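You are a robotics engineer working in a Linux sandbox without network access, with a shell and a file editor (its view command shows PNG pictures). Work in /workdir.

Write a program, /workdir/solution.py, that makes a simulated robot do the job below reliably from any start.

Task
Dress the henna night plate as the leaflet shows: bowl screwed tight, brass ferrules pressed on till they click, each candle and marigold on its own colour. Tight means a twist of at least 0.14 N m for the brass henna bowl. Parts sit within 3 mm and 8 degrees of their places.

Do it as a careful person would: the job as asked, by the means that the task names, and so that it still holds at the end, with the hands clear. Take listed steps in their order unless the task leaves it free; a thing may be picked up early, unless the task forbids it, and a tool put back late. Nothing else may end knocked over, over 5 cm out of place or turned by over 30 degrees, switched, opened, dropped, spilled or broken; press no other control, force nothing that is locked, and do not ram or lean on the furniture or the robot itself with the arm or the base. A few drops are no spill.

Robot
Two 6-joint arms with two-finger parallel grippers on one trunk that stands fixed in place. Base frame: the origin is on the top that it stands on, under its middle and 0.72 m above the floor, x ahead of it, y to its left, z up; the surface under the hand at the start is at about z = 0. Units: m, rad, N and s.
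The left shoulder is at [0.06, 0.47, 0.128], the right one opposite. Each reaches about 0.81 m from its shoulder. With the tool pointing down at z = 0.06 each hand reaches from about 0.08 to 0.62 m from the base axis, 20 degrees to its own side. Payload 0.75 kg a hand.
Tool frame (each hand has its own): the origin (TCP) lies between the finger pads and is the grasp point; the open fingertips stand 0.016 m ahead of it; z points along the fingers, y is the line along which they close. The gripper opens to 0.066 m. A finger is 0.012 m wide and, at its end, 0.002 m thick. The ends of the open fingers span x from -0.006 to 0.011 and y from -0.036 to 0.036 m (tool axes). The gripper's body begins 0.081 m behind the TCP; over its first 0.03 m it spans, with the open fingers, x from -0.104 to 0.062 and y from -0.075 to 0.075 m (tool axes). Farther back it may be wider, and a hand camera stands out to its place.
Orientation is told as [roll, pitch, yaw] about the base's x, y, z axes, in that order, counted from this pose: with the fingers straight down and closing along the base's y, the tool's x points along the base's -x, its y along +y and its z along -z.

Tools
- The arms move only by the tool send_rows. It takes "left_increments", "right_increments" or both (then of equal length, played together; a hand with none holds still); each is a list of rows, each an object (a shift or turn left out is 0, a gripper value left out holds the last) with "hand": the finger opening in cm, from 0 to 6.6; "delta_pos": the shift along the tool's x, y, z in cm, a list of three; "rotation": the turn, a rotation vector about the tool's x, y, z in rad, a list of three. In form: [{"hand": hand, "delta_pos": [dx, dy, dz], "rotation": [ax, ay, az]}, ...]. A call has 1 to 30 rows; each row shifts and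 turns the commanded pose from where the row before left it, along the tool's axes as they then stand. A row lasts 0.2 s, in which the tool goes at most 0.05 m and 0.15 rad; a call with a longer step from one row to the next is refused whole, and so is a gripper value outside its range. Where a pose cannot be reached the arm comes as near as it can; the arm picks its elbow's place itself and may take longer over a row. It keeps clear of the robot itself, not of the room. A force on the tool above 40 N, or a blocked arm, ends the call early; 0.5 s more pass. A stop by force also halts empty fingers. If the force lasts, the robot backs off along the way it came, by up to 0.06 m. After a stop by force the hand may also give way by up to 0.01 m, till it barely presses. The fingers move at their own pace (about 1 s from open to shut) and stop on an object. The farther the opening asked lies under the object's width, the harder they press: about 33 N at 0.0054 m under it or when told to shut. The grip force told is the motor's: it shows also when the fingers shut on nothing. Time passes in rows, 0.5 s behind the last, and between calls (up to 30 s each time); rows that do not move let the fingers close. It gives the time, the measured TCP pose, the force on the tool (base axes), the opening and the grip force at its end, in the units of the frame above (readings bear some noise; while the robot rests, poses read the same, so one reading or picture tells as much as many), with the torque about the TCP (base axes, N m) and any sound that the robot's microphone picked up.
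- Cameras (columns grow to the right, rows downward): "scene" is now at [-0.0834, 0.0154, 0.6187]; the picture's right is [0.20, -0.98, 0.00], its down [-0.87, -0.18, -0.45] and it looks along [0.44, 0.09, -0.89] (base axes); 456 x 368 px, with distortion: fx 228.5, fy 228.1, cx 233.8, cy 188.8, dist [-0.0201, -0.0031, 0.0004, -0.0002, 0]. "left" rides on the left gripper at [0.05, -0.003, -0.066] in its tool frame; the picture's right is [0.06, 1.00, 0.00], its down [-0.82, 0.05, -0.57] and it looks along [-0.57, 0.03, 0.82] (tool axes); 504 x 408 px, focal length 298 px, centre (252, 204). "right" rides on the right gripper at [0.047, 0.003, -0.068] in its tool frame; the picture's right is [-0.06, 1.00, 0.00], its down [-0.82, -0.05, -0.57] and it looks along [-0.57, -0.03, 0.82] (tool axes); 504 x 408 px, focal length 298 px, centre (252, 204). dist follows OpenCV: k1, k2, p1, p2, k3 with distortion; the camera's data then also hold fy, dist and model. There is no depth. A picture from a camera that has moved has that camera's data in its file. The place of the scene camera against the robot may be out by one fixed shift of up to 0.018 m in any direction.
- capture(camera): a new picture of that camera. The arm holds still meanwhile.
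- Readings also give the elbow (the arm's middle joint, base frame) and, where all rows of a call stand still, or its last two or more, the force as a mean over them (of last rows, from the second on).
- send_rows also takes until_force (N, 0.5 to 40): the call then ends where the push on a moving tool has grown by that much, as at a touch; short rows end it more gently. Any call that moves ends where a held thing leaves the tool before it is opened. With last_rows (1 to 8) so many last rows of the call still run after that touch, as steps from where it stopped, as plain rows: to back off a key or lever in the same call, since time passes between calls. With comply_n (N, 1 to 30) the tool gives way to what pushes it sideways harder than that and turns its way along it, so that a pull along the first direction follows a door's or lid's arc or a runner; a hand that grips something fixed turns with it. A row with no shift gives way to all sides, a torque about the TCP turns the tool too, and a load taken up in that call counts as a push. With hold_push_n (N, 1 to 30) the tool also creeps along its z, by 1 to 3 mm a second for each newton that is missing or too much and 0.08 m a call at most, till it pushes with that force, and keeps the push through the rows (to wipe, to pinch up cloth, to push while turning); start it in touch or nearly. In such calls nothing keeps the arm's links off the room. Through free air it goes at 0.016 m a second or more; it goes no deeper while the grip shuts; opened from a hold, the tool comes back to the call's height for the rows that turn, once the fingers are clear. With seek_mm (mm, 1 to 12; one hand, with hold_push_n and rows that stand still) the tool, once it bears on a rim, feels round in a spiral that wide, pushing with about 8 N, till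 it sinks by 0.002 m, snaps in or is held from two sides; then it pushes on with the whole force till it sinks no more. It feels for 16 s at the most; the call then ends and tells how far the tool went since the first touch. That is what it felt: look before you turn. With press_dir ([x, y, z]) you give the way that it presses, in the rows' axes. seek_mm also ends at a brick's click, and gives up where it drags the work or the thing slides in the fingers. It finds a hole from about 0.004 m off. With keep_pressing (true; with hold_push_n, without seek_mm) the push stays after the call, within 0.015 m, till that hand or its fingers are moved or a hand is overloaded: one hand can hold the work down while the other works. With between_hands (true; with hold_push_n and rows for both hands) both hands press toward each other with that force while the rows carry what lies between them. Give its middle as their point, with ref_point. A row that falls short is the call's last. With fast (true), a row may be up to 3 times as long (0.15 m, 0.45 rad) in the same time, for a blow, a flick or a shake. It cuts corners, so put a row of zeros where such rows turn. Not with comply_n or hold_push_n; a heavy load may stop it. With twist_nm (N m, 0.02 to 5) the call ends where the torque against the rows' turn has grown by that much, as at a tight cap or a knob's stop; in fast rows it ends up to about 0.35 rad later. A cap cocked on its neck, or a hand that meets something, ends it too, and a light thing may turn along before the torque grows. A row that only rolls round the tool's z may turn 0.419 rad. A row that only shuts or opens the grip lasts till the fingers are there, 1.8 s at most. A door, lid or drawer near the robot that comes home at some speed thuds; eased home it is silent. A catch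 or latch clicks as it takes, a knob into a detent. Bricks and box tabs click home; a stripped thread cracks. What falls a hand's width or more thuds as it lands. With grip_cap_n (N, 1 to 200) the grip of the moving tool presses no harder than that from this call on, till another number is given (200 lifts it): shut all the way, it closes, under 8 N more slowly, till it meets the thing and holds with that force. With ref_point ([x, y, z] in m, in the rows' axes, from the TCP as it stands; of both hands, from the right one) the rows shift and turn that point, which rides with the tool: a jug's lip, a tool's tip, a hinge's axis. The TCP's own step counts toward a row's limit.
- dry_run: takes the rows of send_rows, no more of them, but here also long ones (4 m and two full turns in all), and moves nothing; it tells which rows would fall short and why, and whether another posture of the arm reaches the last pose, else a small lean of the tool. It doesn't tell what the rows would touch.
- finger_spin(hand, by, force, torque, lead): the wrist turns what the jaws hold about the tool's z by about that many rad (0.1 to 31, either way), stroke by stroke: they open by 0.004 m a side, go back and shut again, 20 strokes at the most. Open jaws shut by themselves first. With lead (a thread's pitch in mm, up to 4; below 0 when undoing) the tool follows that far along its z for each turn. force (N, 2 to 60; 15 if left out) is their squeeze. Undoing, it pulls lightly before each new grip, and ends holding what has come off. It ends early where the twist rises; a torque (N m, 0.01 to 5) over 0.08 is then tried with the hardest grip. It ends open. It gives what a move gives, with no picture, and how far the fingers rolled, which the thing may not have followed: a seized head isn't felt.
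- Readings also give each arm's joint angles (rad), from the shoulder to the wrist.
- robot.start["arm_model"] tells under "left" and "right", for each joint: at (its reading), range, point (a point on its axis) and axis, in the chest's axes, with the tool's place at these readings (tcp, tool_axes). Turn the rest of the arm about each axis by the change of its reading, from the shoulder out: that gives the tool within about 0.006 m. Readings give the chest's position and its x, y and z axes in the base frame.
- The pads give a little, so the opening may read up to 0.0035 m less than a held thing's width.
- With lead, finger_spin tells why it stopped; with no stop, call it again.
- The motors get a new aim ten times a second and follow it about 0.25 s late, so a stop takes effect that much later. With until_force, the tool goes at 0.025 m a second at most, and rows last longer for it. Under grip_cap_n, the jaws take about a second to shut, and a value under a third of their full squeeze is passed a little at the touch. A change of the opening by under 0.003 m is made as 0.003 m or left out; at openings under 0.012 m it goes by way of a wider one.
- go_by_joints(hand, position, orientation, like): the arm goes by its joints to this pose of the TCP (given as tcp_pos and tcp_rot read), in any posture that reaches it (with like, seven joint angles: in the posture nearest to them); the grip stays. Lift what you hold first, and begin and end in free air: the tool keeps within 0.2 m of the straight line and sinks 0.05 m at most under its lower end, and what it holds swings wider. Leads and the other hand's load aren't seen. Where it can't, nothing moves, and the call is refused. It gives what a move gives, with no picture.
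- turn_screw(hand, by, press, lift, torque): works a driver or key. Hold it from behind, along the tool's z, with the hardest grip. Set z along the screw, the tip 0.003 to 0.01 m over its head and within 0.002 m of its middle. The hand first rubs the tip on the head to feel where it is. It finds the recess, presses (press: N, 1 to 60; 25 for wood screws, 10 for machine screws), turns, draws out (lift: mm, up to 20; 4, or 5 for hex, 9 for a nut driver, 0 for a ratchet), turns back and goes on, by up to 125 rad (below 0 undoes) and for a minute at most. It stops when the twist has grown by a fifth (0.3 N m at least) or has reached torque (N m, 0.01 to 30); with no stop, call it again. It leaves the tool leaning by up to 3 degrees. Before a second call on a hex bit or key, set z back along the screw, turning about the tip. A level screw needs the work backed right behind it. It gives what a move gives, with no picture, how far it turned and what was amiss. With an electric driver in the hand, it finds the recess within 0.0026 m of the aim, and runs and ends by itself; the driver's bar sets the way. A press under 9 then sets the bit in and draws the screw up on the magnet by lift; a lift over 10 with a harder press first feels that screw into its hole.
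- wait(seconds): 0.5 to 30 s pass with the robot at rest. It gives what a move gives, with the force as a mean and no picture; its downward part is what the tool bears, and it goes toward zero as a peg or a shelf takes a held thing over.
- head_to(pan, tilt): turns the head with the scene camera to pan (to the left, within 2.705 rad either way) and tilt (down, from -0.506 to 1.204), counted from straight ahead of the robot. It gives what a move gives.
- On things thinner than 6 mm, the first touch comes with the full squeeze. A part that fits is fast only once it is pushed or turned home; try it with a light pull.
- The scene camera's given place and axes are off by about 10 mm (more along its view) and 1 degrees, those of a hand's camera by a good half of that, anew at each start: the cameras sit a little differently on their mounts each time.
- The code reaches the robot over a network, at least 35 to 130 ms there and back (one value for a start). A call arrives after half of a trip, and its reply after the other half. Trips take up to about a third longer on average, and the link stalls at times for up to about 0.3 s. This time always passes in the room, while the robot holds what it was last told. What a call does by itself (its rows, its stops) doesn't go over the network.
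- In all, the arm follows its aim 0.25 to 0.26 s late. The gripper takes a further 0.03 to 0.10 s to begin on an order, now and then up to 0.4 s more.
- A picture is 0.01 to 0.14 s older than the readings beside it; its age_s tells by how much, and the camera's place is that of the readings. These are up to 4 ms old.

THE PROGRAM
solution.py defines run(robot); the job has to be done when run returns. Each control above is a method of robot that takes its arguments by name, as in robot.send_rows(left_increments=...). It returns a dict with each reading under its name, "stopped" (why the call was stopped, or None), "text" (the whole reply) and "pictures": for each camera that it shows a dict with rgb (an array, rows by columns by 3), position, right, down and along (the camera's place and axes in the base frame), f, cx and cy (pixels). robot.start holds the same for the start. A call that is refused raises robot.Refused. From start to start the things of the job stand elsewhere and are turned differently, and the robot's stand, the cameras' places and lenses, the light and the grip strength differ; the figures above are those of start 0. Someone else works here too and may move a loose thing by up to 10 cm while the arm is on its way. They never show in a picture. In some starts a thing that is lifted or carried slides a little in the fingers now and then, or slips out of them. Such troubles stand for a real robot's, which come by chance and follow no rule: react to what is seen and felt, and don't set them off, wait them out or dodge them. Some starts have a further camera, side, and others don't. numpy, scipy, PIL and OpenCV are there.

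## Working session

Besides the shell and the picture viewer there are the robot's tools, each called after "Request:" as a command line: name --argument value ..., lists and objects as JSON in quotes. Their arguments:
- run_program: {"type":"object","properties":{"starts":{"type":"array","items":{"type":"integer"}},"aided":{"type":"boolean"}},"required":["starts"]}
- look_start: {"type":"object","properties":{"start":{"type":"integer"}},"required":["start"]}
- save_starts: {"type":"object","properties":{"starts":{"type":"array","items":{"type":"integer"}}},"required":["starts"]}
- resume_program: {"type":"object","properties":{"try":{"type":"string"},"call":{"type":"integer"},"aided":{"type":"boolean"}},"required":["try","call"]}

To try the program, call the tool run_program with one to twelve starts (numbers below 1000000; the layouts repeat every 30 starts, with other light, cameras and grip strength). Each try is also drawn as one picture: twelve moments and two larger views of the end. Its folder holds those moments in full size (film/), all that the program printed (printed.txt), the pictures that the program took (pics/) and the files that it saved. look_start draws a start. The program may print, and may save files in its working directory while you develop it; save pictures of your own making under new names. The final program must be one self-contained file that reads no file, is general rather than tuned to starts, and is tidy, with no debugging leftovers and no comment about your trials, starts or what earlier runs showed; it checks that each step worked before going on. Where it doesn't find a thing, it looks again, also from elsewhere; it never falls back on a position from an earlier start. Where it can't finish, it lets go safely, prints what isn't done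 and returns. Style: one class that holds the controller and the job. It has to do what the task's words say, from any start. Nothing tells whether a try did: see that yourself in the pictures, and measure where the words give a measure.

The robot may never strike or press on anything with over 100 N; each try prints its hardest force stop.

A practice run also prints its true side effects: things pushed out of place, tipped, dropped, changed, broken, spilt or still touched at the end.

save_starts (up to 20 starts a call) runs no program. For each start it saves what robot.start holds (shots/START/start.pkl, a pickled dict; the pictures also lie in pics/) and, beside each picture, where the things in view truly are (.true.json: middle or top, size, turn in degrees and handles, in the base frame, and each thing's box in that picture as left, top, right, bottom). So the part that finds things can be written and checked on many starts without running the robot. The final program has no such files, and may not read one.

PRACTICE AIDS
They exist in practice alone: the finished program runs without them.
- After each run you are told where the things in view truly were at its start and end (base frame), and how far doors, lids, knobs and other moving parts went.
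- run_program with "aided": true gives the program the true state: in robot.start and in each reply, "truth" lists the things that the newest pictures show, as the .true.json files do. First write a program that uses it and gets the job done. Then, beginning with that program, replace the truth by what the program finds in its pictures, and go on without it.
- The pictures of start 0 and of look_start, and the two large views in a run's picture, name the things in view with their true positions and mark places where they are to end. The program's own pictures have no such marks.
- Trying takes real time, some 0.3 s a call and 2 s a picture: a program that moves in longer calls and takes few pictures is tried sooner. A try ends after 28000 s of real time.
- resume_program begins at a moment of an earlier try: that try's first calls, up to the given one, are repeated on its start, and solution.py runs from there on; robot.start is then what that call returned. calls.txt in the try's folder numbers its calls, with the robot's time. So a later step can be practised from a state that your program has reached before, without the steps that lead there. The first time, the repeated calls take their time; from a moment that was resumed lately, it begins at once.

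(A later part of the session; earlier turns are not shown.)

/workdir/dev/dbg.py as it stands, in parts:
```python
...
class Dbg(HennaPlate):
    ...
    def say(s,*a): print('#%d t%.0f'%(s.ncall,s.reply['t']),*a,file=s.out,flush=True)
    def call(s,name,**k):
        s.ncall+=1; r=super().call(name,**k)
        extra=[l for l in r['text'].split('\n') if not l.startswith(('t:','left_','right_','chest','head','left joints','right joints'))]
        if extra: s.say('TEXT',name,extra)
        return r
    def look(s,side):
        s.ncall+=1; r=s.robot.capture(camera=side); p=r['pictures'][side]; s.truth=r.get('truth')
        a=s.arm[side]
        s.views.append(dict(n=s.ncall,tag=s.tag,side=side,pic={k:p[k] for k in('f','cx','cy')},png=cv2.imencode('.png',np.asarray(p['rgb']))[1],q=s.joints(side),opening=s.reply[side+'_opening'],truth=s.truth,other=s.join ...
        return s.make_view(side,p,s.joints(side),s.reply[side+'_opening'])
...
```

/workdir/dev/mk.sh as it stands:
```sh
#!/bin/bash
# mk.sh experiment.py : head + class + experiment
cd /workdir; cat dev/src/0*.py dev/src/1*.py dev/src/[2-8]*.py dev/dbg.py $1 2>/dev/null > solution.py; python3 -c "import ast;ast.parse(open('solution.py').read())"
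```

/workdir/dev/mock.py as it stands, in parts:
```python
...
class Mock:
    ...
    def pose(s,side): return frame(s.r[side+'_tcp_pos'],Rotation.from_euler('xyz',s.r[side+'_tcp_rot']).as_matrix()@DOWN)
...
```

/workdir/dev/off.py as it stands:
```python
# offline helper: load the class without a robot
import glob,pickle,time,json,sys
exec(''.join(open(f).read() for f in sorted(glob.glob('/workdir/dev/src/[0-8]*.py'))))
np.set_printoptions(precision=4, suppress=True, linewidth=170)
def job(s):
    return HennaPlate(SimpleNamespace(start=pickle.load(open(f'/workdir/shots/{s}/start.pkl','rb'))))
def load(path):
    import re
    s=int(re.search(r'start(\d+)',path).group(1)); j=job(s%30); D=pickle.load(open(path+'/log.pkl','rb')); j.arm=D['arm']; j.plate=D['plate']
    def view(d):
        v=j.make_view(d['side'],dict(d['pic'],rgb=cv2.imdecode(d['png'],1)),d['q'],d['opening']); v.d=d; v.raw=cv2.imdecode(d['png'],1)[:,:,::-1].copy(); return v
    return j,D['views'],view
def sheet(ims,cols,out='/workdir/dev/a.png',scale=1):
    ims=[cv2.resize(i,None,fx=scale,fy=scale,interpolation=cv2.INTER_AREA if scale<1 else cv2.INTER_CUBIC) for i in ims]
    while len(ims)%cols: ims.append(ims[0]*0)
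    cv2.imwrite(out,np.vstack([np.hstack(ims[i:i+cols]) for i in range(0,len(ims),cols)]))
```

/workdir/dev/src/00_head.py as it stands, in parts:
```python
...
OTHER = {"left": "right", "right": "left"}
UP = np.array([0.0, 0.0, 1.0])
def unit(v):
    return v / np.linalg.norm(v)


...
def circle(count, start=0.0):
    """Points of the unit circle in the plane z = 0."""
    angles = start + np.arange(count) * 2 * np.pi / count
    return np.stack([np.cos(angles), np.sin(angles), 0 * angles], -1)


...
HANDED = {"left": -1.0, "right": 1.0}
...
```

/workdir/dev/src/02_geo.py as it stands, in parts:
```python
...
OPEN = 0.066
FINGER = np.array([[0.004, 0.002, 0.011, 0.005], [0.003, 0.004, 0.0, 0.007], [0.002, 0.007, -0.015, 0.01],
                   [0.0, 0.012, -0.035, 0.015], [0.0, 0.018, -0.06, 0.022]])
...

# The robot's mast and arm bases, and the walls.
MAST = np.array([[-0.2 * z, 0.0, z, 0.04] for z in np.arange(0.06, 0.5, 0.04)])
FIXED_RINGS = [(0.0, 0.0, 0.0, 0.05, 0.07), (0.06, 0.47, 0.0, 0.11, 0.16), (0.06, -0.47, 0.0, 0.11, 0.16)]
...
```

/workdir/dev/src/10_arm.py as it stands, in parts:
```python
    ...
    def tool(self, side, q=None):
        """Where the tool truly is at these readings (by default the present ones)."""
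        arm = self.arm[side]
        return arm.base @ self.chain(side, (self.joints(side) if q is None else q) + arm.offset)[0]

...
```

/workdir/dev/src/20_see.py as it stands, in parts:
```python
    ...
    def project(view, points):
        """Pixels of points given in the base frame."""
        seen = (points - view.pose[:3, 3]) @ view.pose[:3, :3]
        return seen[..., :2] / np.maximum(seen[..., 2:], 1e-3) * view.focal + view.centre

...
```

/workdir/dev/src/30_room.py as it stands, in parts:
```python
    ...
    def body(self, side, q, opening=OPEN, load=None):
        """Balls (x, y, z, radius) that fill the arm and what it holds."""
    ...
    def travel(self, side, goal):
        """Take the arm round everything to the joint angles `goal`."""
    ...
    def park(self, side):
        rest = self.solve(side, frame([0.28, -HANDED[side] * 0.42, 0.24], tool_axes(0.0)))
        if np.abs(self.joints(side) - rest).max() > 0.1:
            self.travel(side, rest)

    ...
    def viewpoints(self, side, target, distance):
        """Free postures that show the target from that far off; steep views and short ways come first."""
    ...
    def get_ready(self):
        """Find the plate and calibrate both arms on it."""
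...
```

```bash
cd /workdir; cat runs/009_start0/dbg.txt | cut -c1-260; cat > dev/t4.py <<'E'
exec(open('/workdir/dev/off.py').read())
j,V,view=load('runs/009_start0')
ims=[]
for d in V:
    if d['tag'] in('grip','mast','leaf'):
        v=view(d); im=v.raw.copy(); im=np.clip((im/255.)**0.6*255,0,255).astype(np.uint8)
        balls=np.r_[j.body('left',d['other']),MAST]
        for b in balls:
            dist=(b[:3]-v.pose[:3,3])@v.pose[:3,2]
            if dist>0.05:
                p=j.project(v,b[:3]); cv2.circle(im,tuple(int(x) for x in p),int(b[3]/dist*v.focal),(0,255,0),1)
        ims.append(im[::-1,::-1])
sheet(ims,2,scale=1.4)
E
python3 dev/t4.py
```

```text
#41 t65 ready [0.3329 0.0448 0.004 ]
#44 t73 x r [ 307.6 -137.7  219. ] z [ 0.     0.816 -0.578] F [-4.9, -2.5, -2.1] M [0.06, 0.07, 0.03] op 0.0661 0.0 
#52 t87 mast r [  81.1 -211.5  233.2] z [-0.211  0.611 -0.763] F [0.6, 4.6, 2.2] M [0.16, 0.0, -0.12] op 0.0661 0.0 
#56 t92 leaf r [ 477.1 -306.8  249.8] z [ 0.305  0.476 -0.825] F [-6.9, -1.1, -3.1] M [-0.03, -0.23, -0.08] op 0.0661 0.0 
#59 t98 fer r [ 135.1 -118.3   33.7] z [ 0.34   0.335 -0.879] F [0.0, 6.5, -3.3] M [-0.01, -0.09, -0.01] op 0.0661 0.1 
#62 t103 fer r [ 143.2 -109.1   37.7] z [-0.003  0.001 -1.   ] F [-1.3, -5.7, 0.8] M [-0.01, 0.04, -0.01] op 0.0661 0.1 
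#67 t109 fer r [147.  -98.   37.8] z [ 0.001 -0.003 -1.   ] F [1.6, 6.6, -3.4] M [0.18, -0.06, 0.03] op 0.0661 0.1 
#73 t116 fer r [ 154.4 -105.2   35.3] z [-0.337  0.342 -0.877] F [0.5, -1.3, 2.0] M [-0.05, 0.12, 0.02] op 0.0661 0.0 
#79 t124 fer r [143.2 -88.9  65.3] z [ 0.078  0.054 -0.995] F [0.8, 8.5, -2.3] M [0.19, -0.03, 0.0] op 0.0661 0.0 
#82 t129 fer r [ 147.8 -111.2   36.4] z [-0.001  0.298 -0.954] F [0.6, 0.2, 2.4] M [0.16, 0.01, -0.04] op 0.0661 0.0 
#87 t135 can r [ 332.6 -263.2   86.5] z [ 0.563 -0.001 -0.826] F [-2.9, -4.4, -0.7] M [0.15, -0.04, 0.12] op 0.0661 0.0 
#90 t141 can r [ 393.1 -307.4   87. ] z [ 0.     0.565 -0.825] F [-6.7, -1.0, -0.1] M [-0.09, -0.16, -0.03] op 0.0661 0.0 
#94 t147 can r [ 369.4 -279.1  119.2] z [-0.  0. -1.] F [7.2, 3.3, -1.1] M [0.07, -0.05, 0.01] op 0.0661 0.1 
#97 t153 TEXT send_rows ['stops so far: 1, the hardest at 40 N', 'stopped in row 14 (left hand): the force on the tool passed its limit at 40 N (the readings are from after the stop); the commanded pose is now the measured one']
#97 t153 bowl stopped in row 14 (left hand): the force on the tool passed its limit at 40 N (the readings are from after the stop); the commanded pose is now the measured one
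#98 t160 TEXT send_rows ['stops so far: 1, the hardest at 40 N']
#99 t162 TEXT send_rows ['stops so far: 1, the hardest at 40 N']
#100 t163 TEXT send_rows ['stops so far: 1, the hardest at 40 N']
#101 t164 TEXT send_rows ['stops so far: 1, the hardest at 40 N']
#102 t165 TEXT send_rows ['stops so far: 1, the hardest at 40 N']
#103 t166 TEXT send_rows ['stops so far: 1, the hardest at 40 N']
#103 t166 bowl l [416.7 333.8  43.9] z [ 0.231 -0.604 -0.763] F [-1.4, -0.1, 2.6] M [-0.24, 0.13, -0.09] op 0.0661 0.0 
#105 t171 TEXT send_rows ['stops so far: 1, the hardest at 40 N']
#106 t172 TEXT send_rows ['stops so far: 1, the hardest at 40 N']
#107 t172 TEXT send_rows ['stops so far: 1, the hardest at 40 N']
#108 t173 TEXT send_rows ['stops so far: 1, the hardest at 40 N']
#109 t174 TEXT send_rows ['stops so far: 1, the hardest at 40 N']
#109 t174 bowl l [415.1 295.6  67.7] z [ 0.01   0.001 -1.   ] F [-7.5, 3.6, -1.2] M [-0.13, -0.09, 0.05] op 0.0661 0.0 
#111 t177 TEXT send_rows ['stops so far: 1, the hardest at 40 N']
#112 t178 TEXT send_rows ['stops so far: 1, the hardest at 40 N']
#112 t178 bowl l [414.8 323.9  57.9] z [ 0.162 -0.248 -0.955] F [-0.1, -0.3, 1.9] M [-0.05, -0.18, 0.09] op 0.0661 0.1 
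#114 t183 TEXT send_rows ['stops so far: 1, the hardest at 40 N']
#115 t184 TEXT send_rows ['stops so far: 1, the hardest at 40 N']
#116 t185 TEXT send_rows ['stops so far: 1, the hardest at 40 N']
#117 t186 TEXT send_rows ['stops so far: 1, the hardest at 40 N']
#118 t186 TEXT send_rows ['stops so far: 1, the hardest at 40 N']
#118 t186 mari l [ 31.2 121.7  29.3] z [ 0.052 -0.682 -0.729] F [-1.7, 0.9, -1.6] M [-0.17, -0.08, 0.13] op 0.0661 0.1 
#120 t191 TEXT send_rows ['stops so far: 1, the hardest at 40 N']
#121 t192 TEXT send_rows ['stops so far: 1, the hardest at 40 N']
#122 t193 TEXT send_rows ['stops so far: 1, the hardest at 40 N']
#122 t193 mari l [ 51.3 118.5  29.5] z [-0.377 -0.521 -0.766] F [-3.1, 5.2, 1.1] M [0.02, -0.23, 0.04] op 0.0661 0.1 
#124 t197 TEXT send_rows ['stops so far: 1, the hardest at 40 N']
#125 t198 TEXT send_rows ['stops so far: 1, the hardest at 40 N']
#126 t199 TEXT send_rows ['stops so far: 1, the hardest at 40 N']
#127 t199 TEXT send_rows ['stops so far: 1, the hardest at 40 N']
#128 t200 TEXT send_rows ['stops so far: 1, the hardest at 40 N']
#128 t200 mari l [ 33.3 116.7  40.6] z [ 0.028 -0.288 -0.957] F [-0.5, 0.1, -5.8] M [-0.06, -0.08, -0.09] op 0.0661 0.1 
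#130 t203 TEXT send_rows ['stops so far: 1, the hardest at 40 N']
#131 t204 TEXT send_rows ['stops so far: 1, the hardest at 40 N']
#132 t204 TEXT send_rows ['stops so far: 1, the hardest at 40 N']
#132 t204 mari l [20.2 97.9 47.5] z [-0.002 -0.006 -1.   ] F [0.0, 4.6, -0.7] M [-0.19, -0.04, -0.05] op 0.0661 0.1 
#133 t204 mari no free way for the arm
#133 t204 mari no free way for the arm
#133 t204 mari no free way for the arm
#133 t204 mari no free way for the arm
```

View /workdir/dev/a.png

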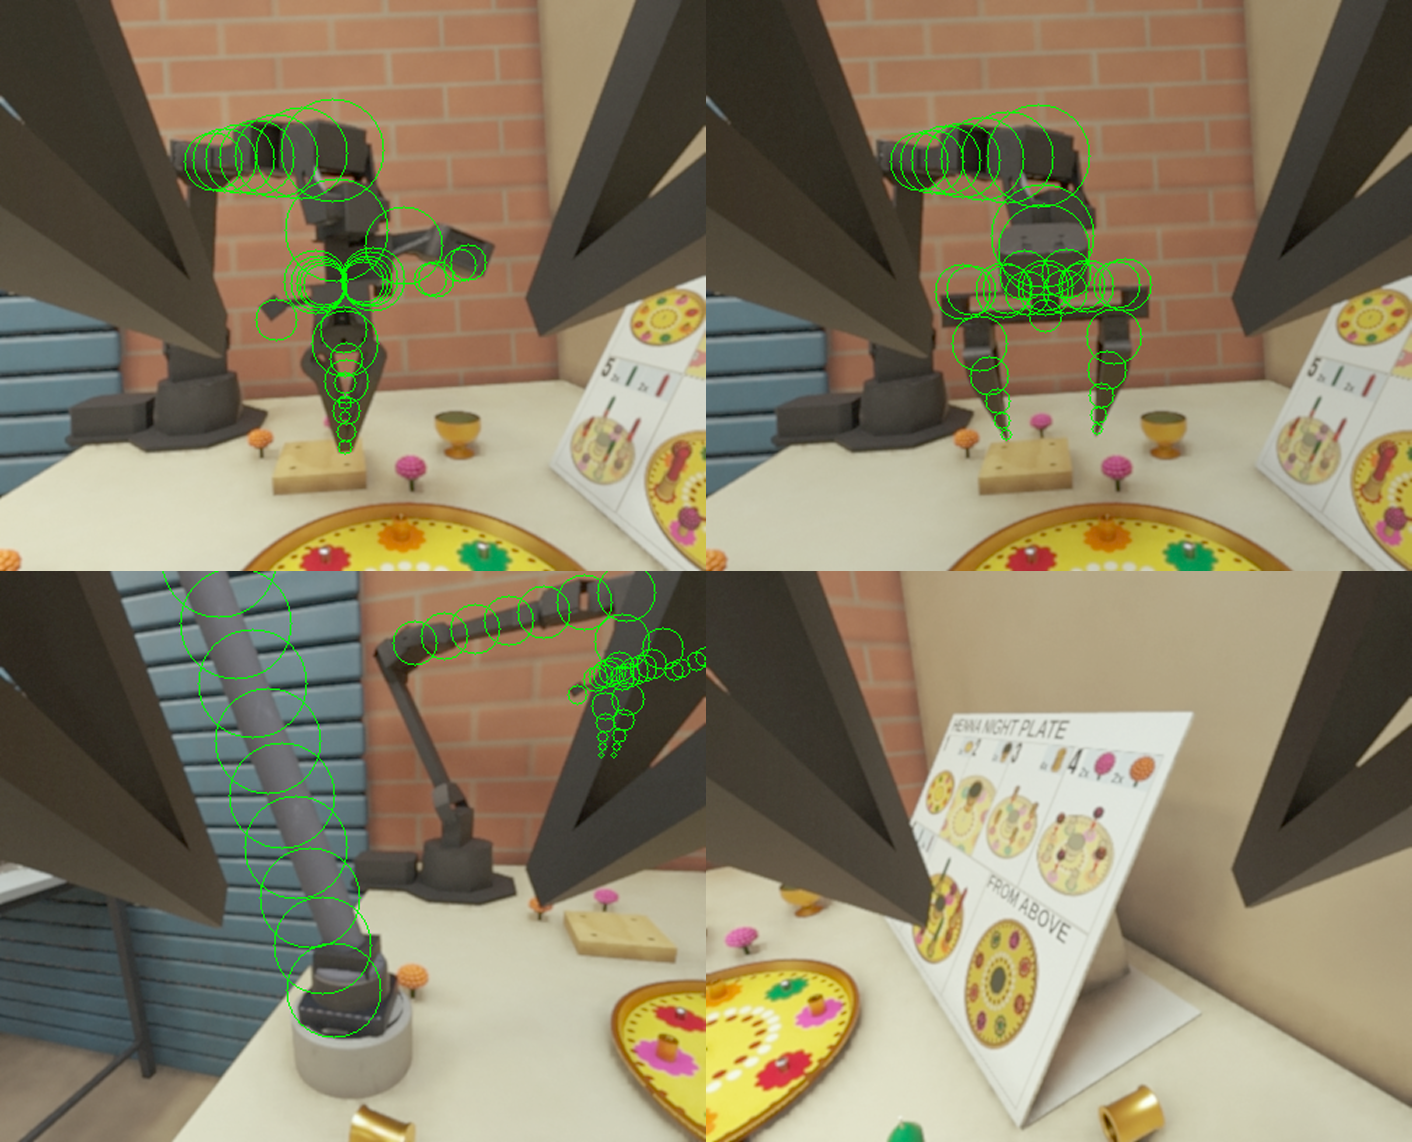

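```bash
cd /workdir; cat >> dev/off.py <<'E'
def ortho(j,v,origin,a,b,ra,rb,cell,grid=0.01,gamma=0.6):
    """picture resampled on the plane origin+u*a+w*b ; u to the right, w up"""
    us=np.arange(ra[0],ra[1],cell); ws=np.arange(rb[1],rb[0],-cell)
    P=origin+us[None,:,None]*a+ws[:,None,None]*b
    im=cv2.remap(v.raw,j.project(v,P).astype(np.float32),None,cv2.INTER_CUBIC); im=np.clip((im/255.)**gamma*255,0,255).astype(np.uint8); o=im.copy()
    if grid:
        for u in np.arange(np.ceil(ra[0]/grid),ra[1]/grid)*grid:
            x=int(round((u-ra[0])/cell)); cv2.line(o,(x,0),(x,len(ws)),(255,0,0) if abs(u)>1e-9 else (0,0,255),1); cv2.putText(im,'%d'%round(u*1000),(x+1,10),0,0.3,(0,0,0)); cv2.putText(o,'%d'%round(u*1000),(x+1,10),0,0.3,(0,0,0))
        for w in np.arange(np.ceil(rb[0]/grid),rb[1]/grid)*grid:
            y=int(round((rb[1]-w)/cell)); cv2.line(o,(0,y),(len(us),y),(255,0,0) if abs(w)>1e-9 else (0,0,255),1); cv2.putText(im,'%d'%round(w*1000),(0,y-1),0,0.3,(0,0,0)); cv2.putText(o,'%d'%round(w*1000),(0,y-1),0,0.3,(0,0,0))
    return cv2.addWeighted(im,0.7,o,0.3,0)
E
cat > dev/t4.py <<'E'
exec(open('/workdir/dev/off.py').read())
j,V,view=load('runs/009_start0')
G=[d for d in V if d['tag']=='grip']
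ims=[]
for d,k in zip(G,(0,1)):
    v=view(d); T=j.tool('left',d['other'])
    ims.append(ortho(j,v,T[:3,3],T[:3,k],-T[:3,2],(-0.12,0.12),(-0.03,0.26),0.0004,0.02,0.45))
sheet(ims,2)
E
python3 dev/t4.py
```

```text
(no output)
```

View /workdir/dev/a.png

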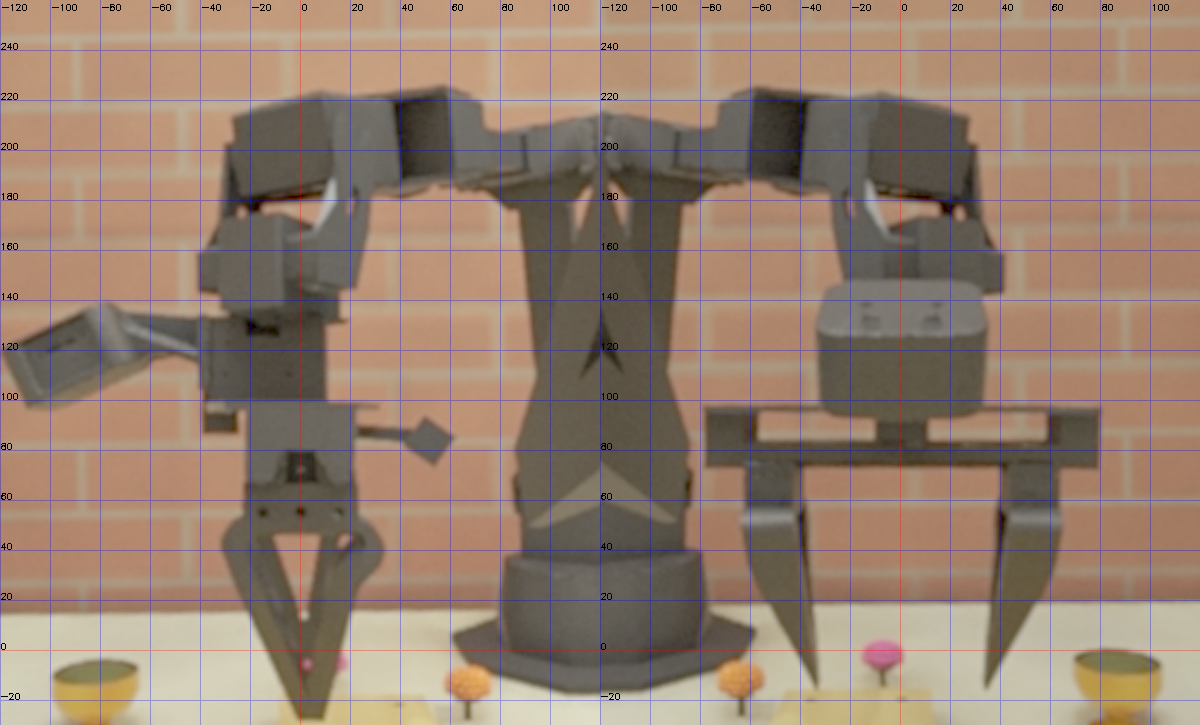

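```bash
cd /workdir; python3 - <<'E'
p='dev/src/02_geo.py'; s=open(p).read()
a=s.index('FINGER ='); b=s.index('# The robot')
s=s[:a]+'''FINGER = np.array([[x + s * half, y, z, radius] for s in (-1, 1) for x, half, y, z, radius in (
    (0.004, 0.003, 0.0012, 0.0125, 0.003), (0.003, 0.004, 0.004, 0.003, 0.0045), (0.002, 0.006, 0.007, -0.008, 0.0065),
    (0.001, 0.009, 0.01, -0.023, 0.009), (0.0, 0.014, 0.017, -0.047, 0.014))])
GRIPPER = np.array([[x, y, -0.087, 0.017] for x in (-0.008, 0.008) for y in (-0.063, -0.032, 0, 0.032, 0.063)]
                   + [[x, y, z, 0.016] for x, z in ((-0.101, -0.112), (-0.075, -0.122)) for y in (-0.011, 0.011)]
                   + [[0.05, 0, -0.084, 0.013], [-0.015, 0, -0.12, 0.033], [-0.008, 0, -0.16, 0.035]])

'''+s[b:]
s=s.replace('''MAST = np.array([[-0.2 * z, 0.0, z, 0.04] for z in np.arange(0.06, 0.5, 0.04)])''','''MAST = np.array([[0.02 - 0.25 * z, 0.0, z, 0.028] for z in np.arange(0.09, 0.5, 0.03)])''')
open(p,'w').write(s)
E
cat > dev/t4.py <<'E'
exec(open('/workdir/dev/off.py').read())
j,V,view=load('runs/009_start0')
sheet([view(d).raw[::-1,::-1] for d in V if d['tag'] in('fer','can','bowl','mari')],4,scale=0.8)
print([(i,d['tag']) for i,d in enumerate(V)])
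E
python3 dev/t4.py
```

```text
[(0, ''), (1, ''), (2, ''), (3, ''), (4, ''), (5, ''), (6, ''), (7, ''), (8, ''), (9, ''), (10, ''), (11, ''), (12, ''), (13, ''), (14, ''), (15, ''), (16, ''), (17, ''), (18, ''), (19, 'x'), (20, 'grip'), (21, 'grip'), (22, 'mast'), (23, 'leaf'), (24, 'fer'), (25, 'fer'), (26, 'fer'), (27, 'fer'), (28, 'fer'), (29, 'fer'), (30, 'can'), (31, 'can'), (32, 'can'), (33, 'bowl'), (34, 'bowl'), (35, 'bowl'), (36, 'mari'), (37, 'mari'), (38, 'mari'), (39, 'mari')]
```

View /workdir/dev/a.png

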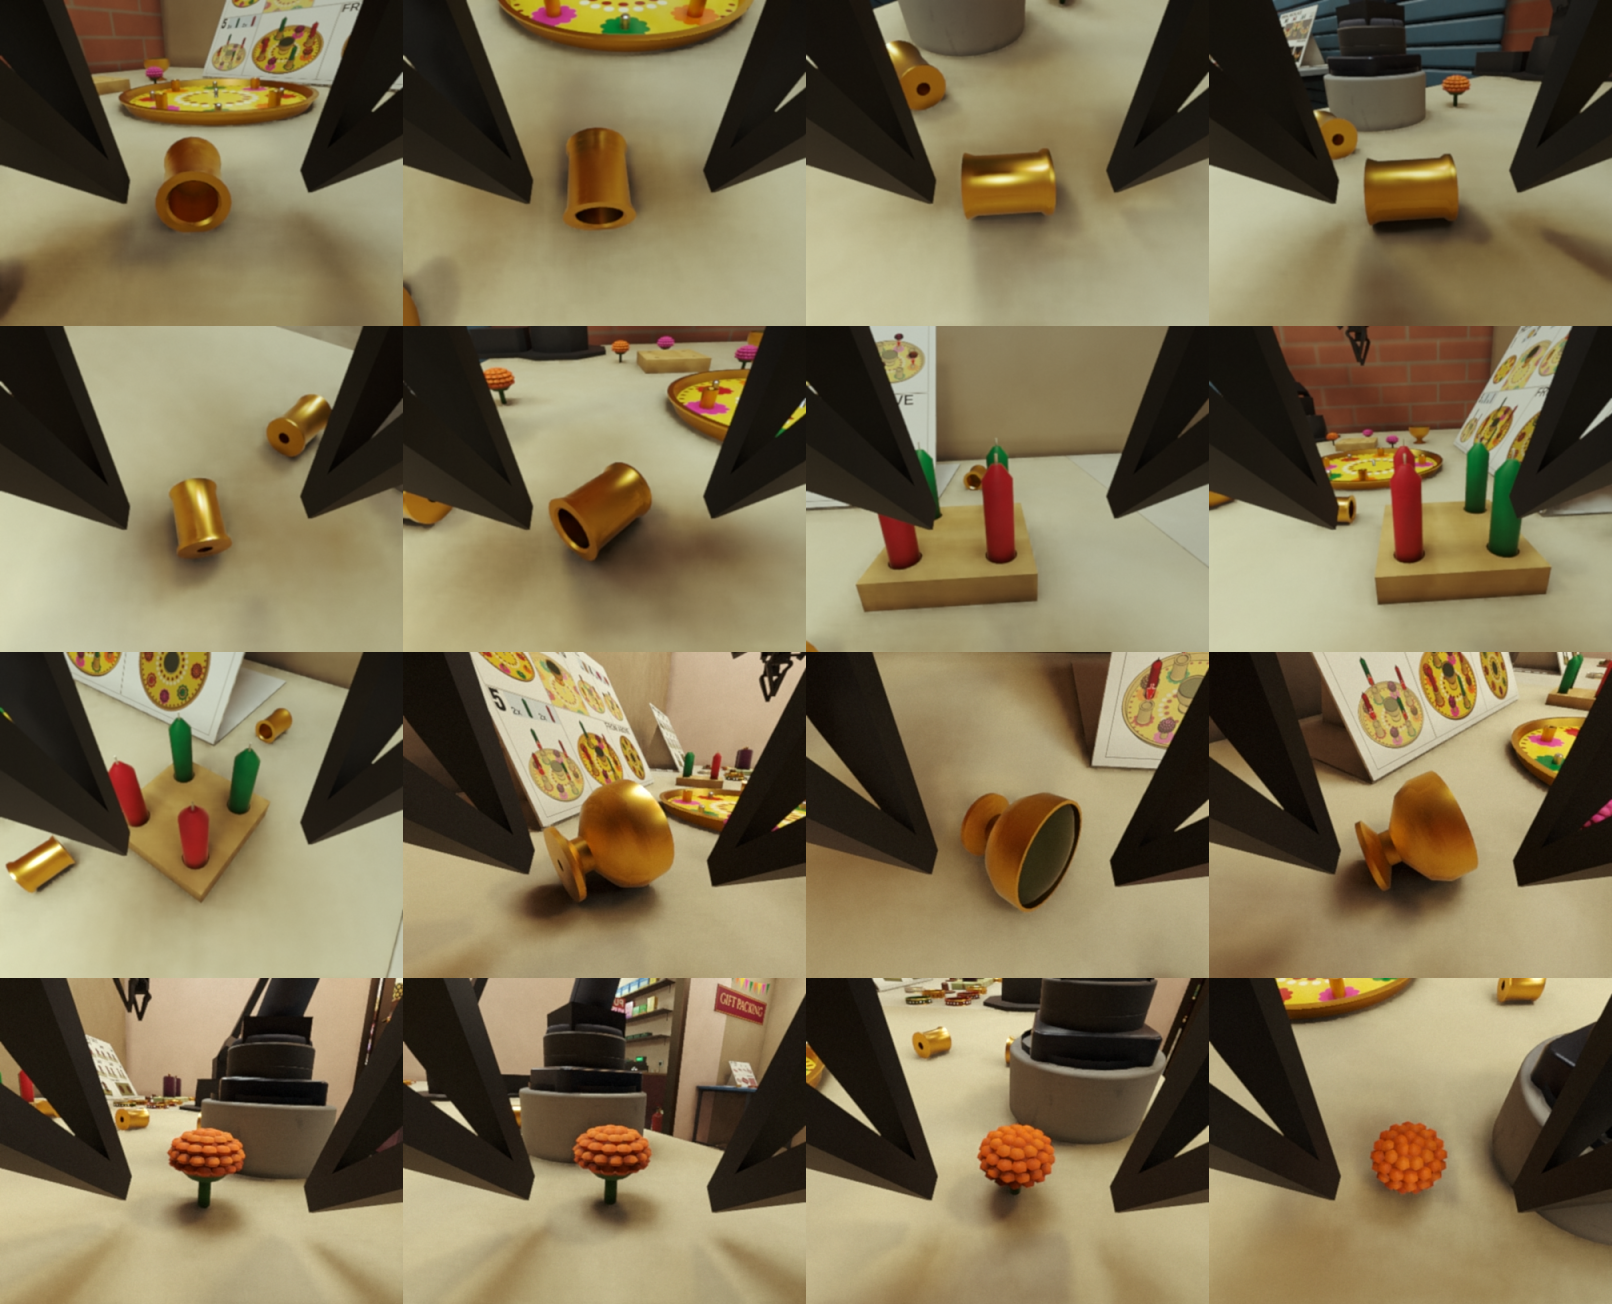

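```bash
cd /workdir; cat > dev/t4.py <<'E'
exec(open('/workdir/dev/off.py').read())
j,V,view=load('runs/009_start0')
def side(i,o,ax,rb,ra=(-0.03,0.03),cell=0.00015):
    v=view(V[i]); o=np.array(o); ax=unit(np.array(ax,float)); a=unit(np.cross(o-v.pose[:3,3],ax))
    return ortho(j,v,o,a,ax,ra,rb,cell,0.005,0.8)
for i in (26,34,35,36): print([(t['name'],t['centre'],t['yaw'],t['tilt']) for t in V[i]['truth'] if t['name'][:5] in('brass','plast') or 'ferr' in t['name']])
ims=[side(26,[0.140,-0.101,0.013],[-1,-1,0],(-0.045,0.045)),side(36,[0.037,0.093,0],UP,(-0.025,0.065)),side(37,[0.037,0.093,0],UP,(-0.025,0.065)),side(30,[0.386,-0.254,0],UP,(0,0.09))]
sheet(ims,4)
E
python3 dev/t4.py
```

```text
[('plastic marigold', [0.036, 0.092, 0.018], -154.0, 0), ('plastic marigold', [0.361, 0.214, 0.018], 175.0, 0), ('plastic marigold', [0.185, 0.327, 0.018], 64.0, 0), ('plastic marigold', [0.281, 0.379, 0.018], 12.0, 0), ('brass henna bowl', [0.435, 0.299, 0.025], 15.0, 0), ('candle ferrule', [0.139, -0.102, 0.013], -135.0, 91), ('candle ferrule', [0.576, -0.224, 0.013], 172.0, 91), ('candle ferrule', [0.314, -0.164, 0.013], -8.0, 91), ('candle ferrule', [0.045, -0.084, 0.013], 168.0, 91)]
[('plastic marigold', [0.036, 0.092, 0.018], -154.0, 0), ('plastic marigold', [0.361, 0.214, 0.018], 175.0, 0), ('plastic marigold', [0.185, 0.327, 0.018], 64.0, 0), ('plastic marigold', [0.281, 0.379, 0.018], 12.0, 0), ('brass henna bowl', [0.437, 0.295, 0.025], -19.0, 74), ('candle ferrule', [0.152, -0.102, 0.014], -27.0, 91), ('candle ferrule', [0.576, -0.224, 0.013], 172.0, 91), ('candle ferrule', [0.314, -0.164, 0.013], -8.0, 91), ('candle ferrule', [0.045, -0.084, 0.013], 168.0, 91)]
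[('plastic marigold', [0.036, 0.092, 0.018], -154.0, 0), ('plastic marigold', [0.361, 0.214, 0.018], 175.0, 0), ('plastic marigold', [0.185, 0.327, 0.018], 64.0, 0), ('plastic marigold', [0.281, 0.379, 0.018], 12.0, 0), ('brass henna bowl', [0.437, 0.295, 0.025], -19.0, 74), ('candle ferrule', [0.152, -0.102, 0.014], -27.0, 91), ('candle ferrule', [0.576, -0.224, 0.013], 172.0, 91), ('candle ferrule', [0.314, -0.164, 0.013], -8.0, 91), ('candle ferrule', [0.045, -0.084, 0.013], 168.0, 91)]
[('plastic marigold', [0.036, 0.092, 0.018], -154.0, 0), ('plastic marigold', [0.361, 0.214, 0.018], 175.0, 0), ('plastic marigold', [0.185, 0.327, 0.018], 64.0, 0), ('plastic marigold', [0.281, 0.379, 0.018], 12.0, 0), ('brass henna bowl', [0.437, 0.295, 0.025], -19.0, 74), ('candle ferrule', [0.152, -0.102, 0.014], -27.0, 91), ('candle ferrule', [0.576, -0.224, 0.013], 172.0, 91), ('candle ferrule', [0.314, -0.164, 0.013], -8.0, 91), ('candle ferrule', [0.045, -0.084, 0.013], 168.0, 91)]
```

View /workdir/dev/a.png

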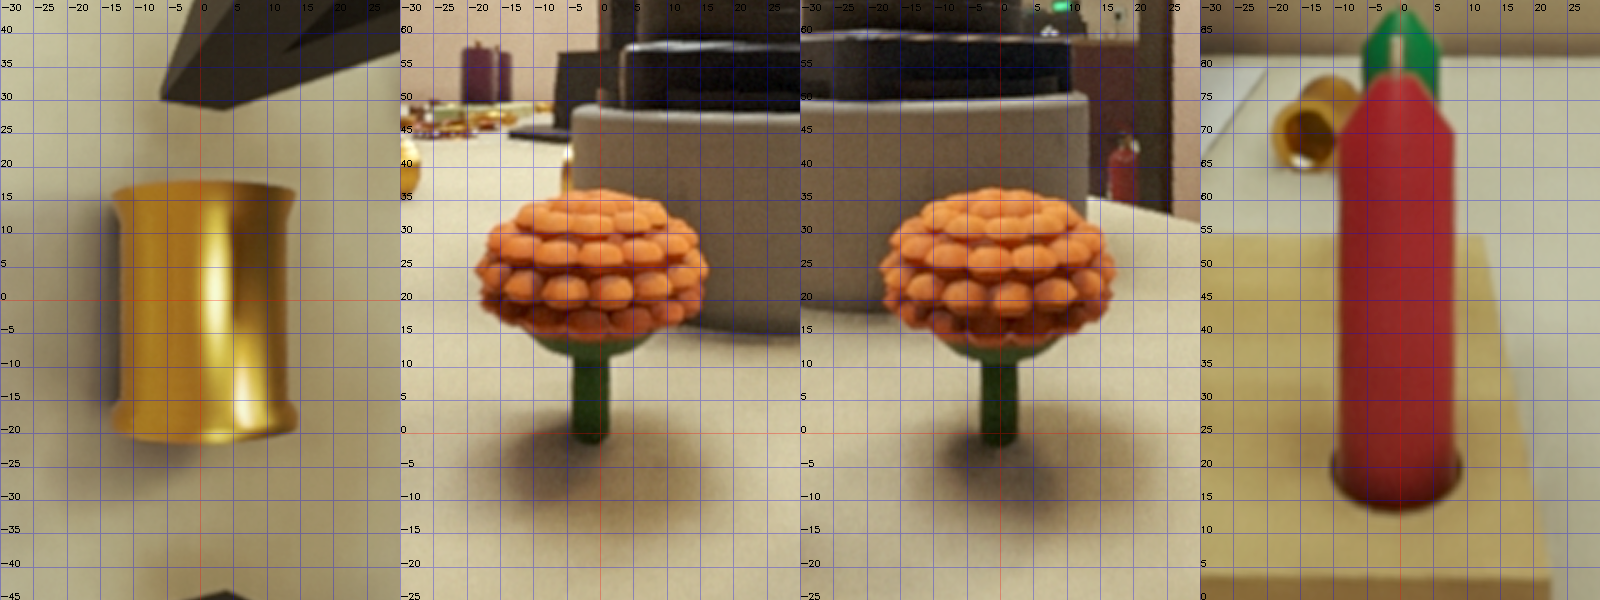

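```bash
cd /workdir; sed -i "s/'left joints','right joints'))\]/'left joints','right joints','stops so far'))]/" dev/dbg.py
cat > dev/e6.py <<'E'
@guarded
def run(j):
    j.get_ready(); j.say('ready',j.plate[:3,3])
    things={}
    def note():
        for t in j.truth or []: things[(t['name'],tuple(t['centre']))]=t
    def go(s,p,d,tag,other=None):
        qs=j.viewpoints(s,np.array(p,float),d)
        if other is not None:
            c0=(j.tool(s,other)@j.arm[s].mount)[:3,3]
            qs=[q for q in qs if np.linalg.norm((j.tool(s,q)@j.arm[s].mount)[:3,3]-c0)>0.6*d]
        if not qs: j.say('no view',s,p,tag); return
        try: j.travel(s,qs[0])
        except Trouble as e: j.say(tag,e); return
        j.tag=tag; j.look(s); note(); return qs[0]
    for s in ('right','left'):
        j.park(OTHER[s]); y=-HANDED[s]
        for p in ((0.42,0.1),(0.14,0.13),(0.27,0.33),(0.5,0.33)): go(s,(p[0],y*p[1],0),0.36,'survey')
        go(s,(0.57,0.08+y*0.12,0.08),0.36,'leaf')
    for s in ('left','right'):
        j.park(OTHER[s]); y=-HANDED[s]; k=0
        for t in list(things.values()):
            if t['name'] in('leaflet','henna night plate','lac bangle') or (t['centre'][1]>0.03)!=(s=='left'): continue
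            if t['name']=='candle':
                k+=1
                if k>1: continue
            q=go(s,t['centre'],0.2,t['name'])
            if q is not None: go(s,t['centre'],0.2,t['name'],q)
E
dev/mk.sh dev/e6.py
```

```text
(no output)
```

Request:
run_program --starts '[2,6,8,14,22,26]' --aided true

```text
start 2: the program ran to its end; ended at 194 s after 111 calls; force stops 0; side effects: none; picture: runs/010_start2/film.png
truly, at the start (base frame, m): henna night plate middle [0.221, 0.092, 0.011], turned -1.0 degrees; candle middle [0.385, -0.095, 0.039], turned 180.0 degrees; plastic marigold middle [0.249, 0.06, 0.022], turned -100.0 degrees; candle middle [0.445, -0.095, 0.039], turned 180.0 degrees; plastic marigold middle [0.397, 0.233, 0.018], turned 35.0 degrees; candle middle [0.385, -0.155, 0.039], turned 180.0 degrees; plastic marigold middle [0.395, 0.091, 0.018], turned -30.0 degrees; candle middle [0.445, -0.155, 0.039], turned 180.0 degrees; plastic marigold middle [0.124, 0.271, 0.018], turned 121.0 degrees; brass henna bowl middle [0.352, 0.431, 0.025], turned 41.0 degrees; candle ferrule middle [0.221, -0.253, 0.013], turned 91.0 degrees; candle ferrule middle [0.312, -0.26, 0.013], turned 17.0 degrees; candle ferrule middle [0.4, -0.221, 0.013], turned 96.0 degrees; candle ferrule middle [0.122, -0.17, 0.013], turned -58.0 degrees; leaflet middle [0.589, 0.205, 0.133], turned -89.0 degrees; lac bangle middle [0.32, -0.345, 0.006], turned -90.0 degrees
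truly, at the end (base frame, m): henna night plate middle [0.221, 0.092, 0.011], turned -1.0 degrees; candle middle [0.385, -0.095, 0.039], turned 180.0 degrees; plastic marigold middle [0.249, 0.06, 0.022], turned -100.0 degrees; candle middle [0.445, -0.095, 0.039], turned 180.0 degrees; plastic marigold middle [0.397, 0.233, 0.018], turned 35.0 degrees; candle middle [0.385, -0.155, 0.039], turned 180.0 degrees; plastic marigold middle [0.395, 0.091, 0.018], turned -30.0 degrees; candle middle [0.445, -0.155, 0.039], turned 180.0 degrees; plastic marigold middle [0.124, 0.271, 0.018], turned 121.0 degrees; brass henna bowl middle [0.352, 0.431, 0.025], turned 41.0 degrees; candle ferrule middle [0.221, -0.253, 0.013], turned 91.0 degrees; candle ferrule middle [0.312, -0.26, 0.013], turned 17.0 degrees; candle ferrule middle [0.4, -0.221, 0.013], turned 96.0 degrees; candle ferrule middle [0.122, -0.17, 0.013], turned -58.0 degrees; kara bangle middle [0.32, -0.44, 0.008], turned -90.0 degrees; lac bangle middle [0.225, -0.44, 0.006], turned -90.0 degrees

start 6: the program ran to its end; ended at 176 s after 107 calls; force stops 0; side effects: none; picture: runs/010_start6/film.png
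truly, at the start (base frame, m): henna night plate middle [0.324, 0.023, 0.011], turned -85.0 degrees; candle middle [0.385, -0.195, 0.039], turned 180.0 degrees; plastic marigold middle [0.402, 0.331, 0.018], turned -147.0 degrees; candle middle [0.445, -0.195, 0.039], turned 180.0 degrees; plastic marigold middle [0.086, 0.21, 0.018], turned -6.0 degrees; candle middle [0.385, -0.255, 0.039], turned 180.0 degrees; plastic marigold middle [0.189, 0.254, 0.016], turned -139.0 degrees; candle middle [0.445, -0.255, 0.039], turned 180.0 degrees; plastic marigold middle [0.32, 0.388, 0.018], turned -81.0 degrees; brass henna bowl middle [0.42, 0.215, 0.025], turned 57.0 degrees; candle ferrule middle [0.109, 0.134, 0.013], turned -103.0 degrees; candle ferrule middle [0.287, -0.26, 0.013], turned 158.0 degrees; candle ferrule middle [0.129, -0.046, 0.013], turned -122.0 degrees; candle ferrule middle [0.333, -0.327, 0.013], turned 94.0 degrees; leaflet middle [0.622, 0.002, 0.133], turned -87.0 degrees; lac bangle middle [0.32, -0.445, 0.006], turned -90.0 degrees
truly, at the end (base frame, m): henna night plate middle [0.324, 0.023, 0.011], turned -85.0 degrees; candle middle [0.385, -0.195, 0.039], turned 180.0 degrees; plastic marigold middle [0.402, 0.331, 0.018], turned -147.0 degrees; candle middle [0.445, -0.195, 0.039], turned 180.0 degrees; plastic marigold middle [0.086, 0.21, 0.018], turned -6.0 degrees; candle middle [0.385, -0.255, 0.039], turned 180.0 degrees; plastic marigold middle [0.189, 0.254, 0.016], turned -139.0 degrees; candle middle [0.445, -0.255, 0.039], turned 180.0 degrees; plastic marigold middle [0.32, 0.388, 0.018], turned -81.0 degrees; brass henna bowl middle [0.42, 0.215, 0.025], turned 57.0 degrees; candle ferrule middle [0.109, 0.134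, 0.013], turned -103.0 degrees; candle ferrule middle [0.287, -0.26, 0.013], turned 158.0 degrees; candle ferrule middle [0.129, -0.046, 0.013], turned -122.0 degrees; candle ferrule middle [0.333, -0.327, 0.013], turned 94.0 degrees; kara bangle middle [0.32, -0.54, 0.008], turned -90.0 degrees; post cap middle [0.32, -0.635, 0.013], turned 180.0 degrees

start 8: the program ran to its end; ended at 179 s after 105 calls; force stops 0; side effects: none; picture: runs/010_start8/film.png
truly, at the start (base frame, m): henna night plate middle [0.231, -0.006, 0.011], turned -20.0 degrees; candle middle [0.385, -0.195, 0.039], turned -180.0 degrees; plastic marigold middle [0.421, 0.425, 0.018], turned 89.0 degrees; candle middle [0.445, -0.195, 0.039], turned -180.0 degrees; plastic marigold middle [0.437, 0.369, 0.018], turned -145.0 degrees; candle middle [0.385, -0.255, 0.039], turned -180.0 degrees; plastic marigold middle [0.393, 0.214, 0.018], turned -126.0 degrees; candle middle [0.445, -0.255, 0.039], turned -180.0 degrees; plastic marigold middle [0.103, 0.202, 0.018], turned -121.0 degrees; brass henna bowl middle [0.196, 0.423, 0.025], turned 114.0 degrees; candle ferrule middle [0.26, -0.289, 0.013], turned -152.0 degrees; candle ferrule middle [0.116, -0.237, 0.013], turned 134.0 degrees; candle ferrule middle [0.423, 0.092, 0.013], turned -90.0 degrees; candle ferrule middle [0.557, -0.316, 0.013], turned -75.0 degrees; lac bangle middle [0.32, -0.445, 0.006], turned -90.0 degrees; pearl bangle middle [0.415, -0.635, 0.006], turned -90.0 degrees
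truly, at the end (base frame, m): henna night plate middle [0.231, -0.006, 0.011], turned -20.0 degrees; candle middle [0.385, -0.195, 0.039], turned -180.0 degrees; plastic marigold middle [0.421, 0.425, 0.018], turned 89.0 degrees; candle middle [0.445, -0.195, 0.039], turned -180.0 degrees; plastic marigold middle [0.437, 0.369, 0.018], turned -145.0 degrees; candle middle [0.385, -0.255, 0.039], turned -180.0 degrees; plastic marigold middle [0.393, 0.214, 0.018], turned -126.0 degrees; candle middle [0.445, -0.255, 0.039], turned -180.0 degrees; plastic marigold middle [0.103, 0.202, 0.018], turned -121.0 degrees; brass henna bowl middle [0.196, 0.423, 0.025], turned 114.0 degrees; candle ferrule middle [0.26, -0.289, 0.013], turned -152.0 degrees; candle ferrule middle [0.116, -0.237, 0.013], turned 134.0 degrees; candle ferrule middle [0.423, 0.092, 0.013], turned -90.0 degrees; candle ferrule middle [0.557, -0.316, 0.013], turned -75.0 degrees; kara bangle middle [0.32, -0.54, 0.008], turned -90.0 degrees; lac bangle middle [0.225, -0.54, 0.006], turned -90.0 degrees

start 14: the program ran to its end; ended at 206 s after 123 calls; force stops 0; side effects: none; picture: runs/010_start14/film.png
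truly, at the start (base frame, m): henna night plate middle [0.312, 0.027, 0.011], turned -86.0 degrees; candle middle [0.385, -0.195, 0.039], turned 180.0 degrees; candle middle [0.445, -0.195, 0.039], turned 180.0 degrees; plastic marigold middle [0.368, 0.387, 0.018], turned -142.0 degrees; candle middle [0.385, -0.255, 0.039], turned 180.0 degrees; candle middle [0.445, -0.255, 0.039], turned 180.0 degrees; plastic marigold middle [0.372, 0.312, 0.018], turned -98.0 degrees; brass henna bowl middle [0.491, 0.324, 0.025], turned -67.0 degrees; candle ferrule middle [0.418, -0.147, 0.013], turned -8.0 degrees; candle ferrule middle [0.367, -0.362, 0.013], turned 179.0 degrees; candle ferrule middle [0.111, -0.23, 0.013], turned 76.0 degrees; candle ferrule middle [0.229, -0.141, 0.013], turned -173.0 degrees; leaflet middle [0.601, 0.042, 0.133], turned -85.0 degrees; lac bangle middle [0.32, -0.445, 0.006], turned -90.0 degrees
truly, at the end (base frame, m): henna night plate middle [0.312, 0.027, 0.011], turned -86.0 degrees; candle middle [0.385, -0.195, 0.039], turned 180.0 degrees; candle middle [0.385, -0.255, 0.039], turned 180.0 degrees; brass henna bowl middle [0.491, 0.324, 0.025], turned -67.0 degrees; candle ferrule middle [0.111, -0.23, 0.013], turned 76.0 degrees; candle ferrule middle [0.229, -0.141, 0.013], turned -173.0 degrees; bridal bangle stand middle [0.275, -0.815, 0.057], turned -90.0 degrees; lac bangle middle [0.32, -0.995, 0.006], turned -90.0 degrees; post cap middle [0.32, -0.635, 0.013], turned 180.0 degrees; kara bangle middle [0.225, -0.995, 0.008], turned -90.0 degrees; kara bangle middle [0.225, -0.635, 0.008], turned -90.0 degrees; leaflet middle [0.603, -0.815, 0.133], turned -90.0 degrees; pearl bangle middle [0.225, -1.09, 0.006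], turned -90.0 degrees; lac bangle middle [0.225, -0.54, 0.006], turned -90.0 degrees; lac bangle middle [0.32, -0.445, 0.006], turned -90.0 degrees

start 22: the program ran to its end; ended at 192 s after 108 calls; force stops 0; side effects: none; picture: runs/010_start22/film.png
truly, at the start (base frame, m): henna night plate middle [0.247, 0.014, 0.011], turned 81.0 degrees; candle middle [0.385, -0.195, 0.039], turned 180.0 degrees; plastic marigold middle [0.047, 0.124, 0.018], turned 105.0 degrees; candle middle [0.445, -0.195, 0.039], turned 180.0 degrees; plastic marigold middle [0.26, 0.396, 0.02], turned -172.0 degrees; candle middle [0.385, -0.255, 0.039], turned 180.0 degrees; plastic marigold middle [0.173, 0.393, 0.018], turned 18.0 degrees; candle middle [0.445, -0.255, 0.039], turned 180.0 degrees; plastic marigold middle [0.37, 0.285, 0.018], turned -145.0 degrees; brass henna bowl middle [0.52, 0.315, 0.025], turned 98.0 degrees; candle ferrule middle [0.508, -0.314, 0.013], turned -113.0 degrees; candle ferrule middle [0.217, -0.244, 0.013], turned -102.0 degrees; candle ferrule middle [0.438, -0.001, 0.013], turned -105.0 degrees; candle ferrule middle [0.392, -0.337, 0.013], turned 138.0 degrees; leaflet middle [0.578, 0.024, 0.133], turned -88.0 degrees; lac bangle middle [0.32, -0.445, 0.006], turned -90.0 degrees
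truly, at the end (base frame, m): henna night plate middle [0.247, 0.014, 0.011], turned 81.0 degrees; candle middle [0.385, -0.195, 0.039], turned 180.0 degrees; plastic marigold middle [0.047, 0.124, 0.018], turned 105.0 degrees; candle middle [0.445, -0.195, 0.039], turned 180.0 degrees; plastic marigold middle [0.26, 0.396, 0.02], turned -172.0 degrees; candle middle [0.385, -0.255, 0.039], turned 180.0 degrees; plastic marigold middle [0.173, 0.393, 0.018], turned 18.0 degrees; candle middle [0.445, -0.255, 0.039], turned 180.0 degrees; plastic marigold middle [0.37, 0.285, 0.018], turned -145.0 degrees; brass henna bowl middle [0.52, 0.315, 0.025], turned 98.0 degrees; candle ferrule middle [0.508, -0.314, 0.013], turned -113.0 degrees; candle ferrule middle [0.217, -0.244, 0.013], turned -102.0 degrees; candle ferrule middle [0.438, -0.001, 0.013], turned -105.0 degrees; candle ferrule middle [0.392, -0.337, 0.013], turned 138.0 degrees; kara bangle middle [0.32, -0.54, 0.008], turned -90.0 degrees; lac bangle middle [0.225, -0.54, 0.006], turned -90.0 degrees

start 26: the program ran to its end; ended at 180 s after 107 calls; force stops 0; side effects: none; picture: runs/010_start26/film.png
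truly, at the start (base frame, m): henna night plate middle [0.365, 0.024, 0.011], turned -89.0 degrees; candle middle [0.385, -0.195, 0.039], turned 180.0 degrees; plastic marigold middle [0.196, -0.105, 0.018], turned -27.0 degrees; candle middle [0.445, -0.195, 0.039], turned 180.0 degrees; plastic marigold middle [0.494, 0.285, 0.018], turned -14.0 degrees; candle middle [0.385, -0.255, 0.039], turned 180.0 degrees; plastic marigold middle [0.367, 0.224, 0.018], turned -152.0 degrees; candle middle [0.445, -0.255, 0.039], turned 180.0 degrees; plastic marigold middle [0.266, 0.195, 0.018], turned 36.0 degrees; brass henna bowl middle [0.363, 0.426, 0.025], turned 139.0 degrees; candle ferrule middle [0.077, -0.175, 0.013], turned -36.0 degrees; candle ferrule middle [0.461, -0.297, 0.013], turned -27.0 degrees; candle ferrule middle [0.318, -0.137, 0.013], turned 23.0 degrees; candle ferrule middle [0.148, -0.21, 0.013], turned 40.0 degrees; leaflet middle [0.629, -0.025, 0.133], turned -89.0 degrees; lac bangle middle [0.32, -0.445, 0.006], turned -90.0 degrees
truly, at the end (base frame, m): henna night plate middle [0.365, 0.024, 0.011], turned -89.0 degrees; candle middle [0.385, -0.195, 0.039], turned 180.0 degrees; plastic marigold middle [0.196, -0.105, 0.018], turned -27.0 degrees; candle middle [0.445, -0.195, 0.039], turned 180.0 degrees; plastic marigold middle [0.494, 0.285, 0.018], turned -14.0 degrees; candle middle [0.385, -0.255, 0.039], turned 180.0 degrees; plastic marigold middle [0.367, 0.224, 0.018], turned -152.0 degrees; candle middle [0.445, -0.255, 0.039], turned 180.0 degrees; plastic marigold middle [0.266, 0.195, 0.018], turned 36.0 degrees; brass henna bowl middle [0.363, 0.426, 0.025], turned 139.0 degrees; candle ferrule middle [0.077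, -0.175, 0.013], turned -36.0 degrees; candle ferrule middle [0.461, -0.297, 0.013], turned -27.0 degrees; candle ferrule middle [0.318, -0.137, 0.013], turned 23.0 degrees; candle ferrule middle [0.148, -0.21, 0.013], turned 40.0 degrees; kara bangle middle [0.32, -0.54, 0.008], turned -90.0 degrees; post cap middle [0.32, -0.635, 0.013], turned 180.0 degrees
```

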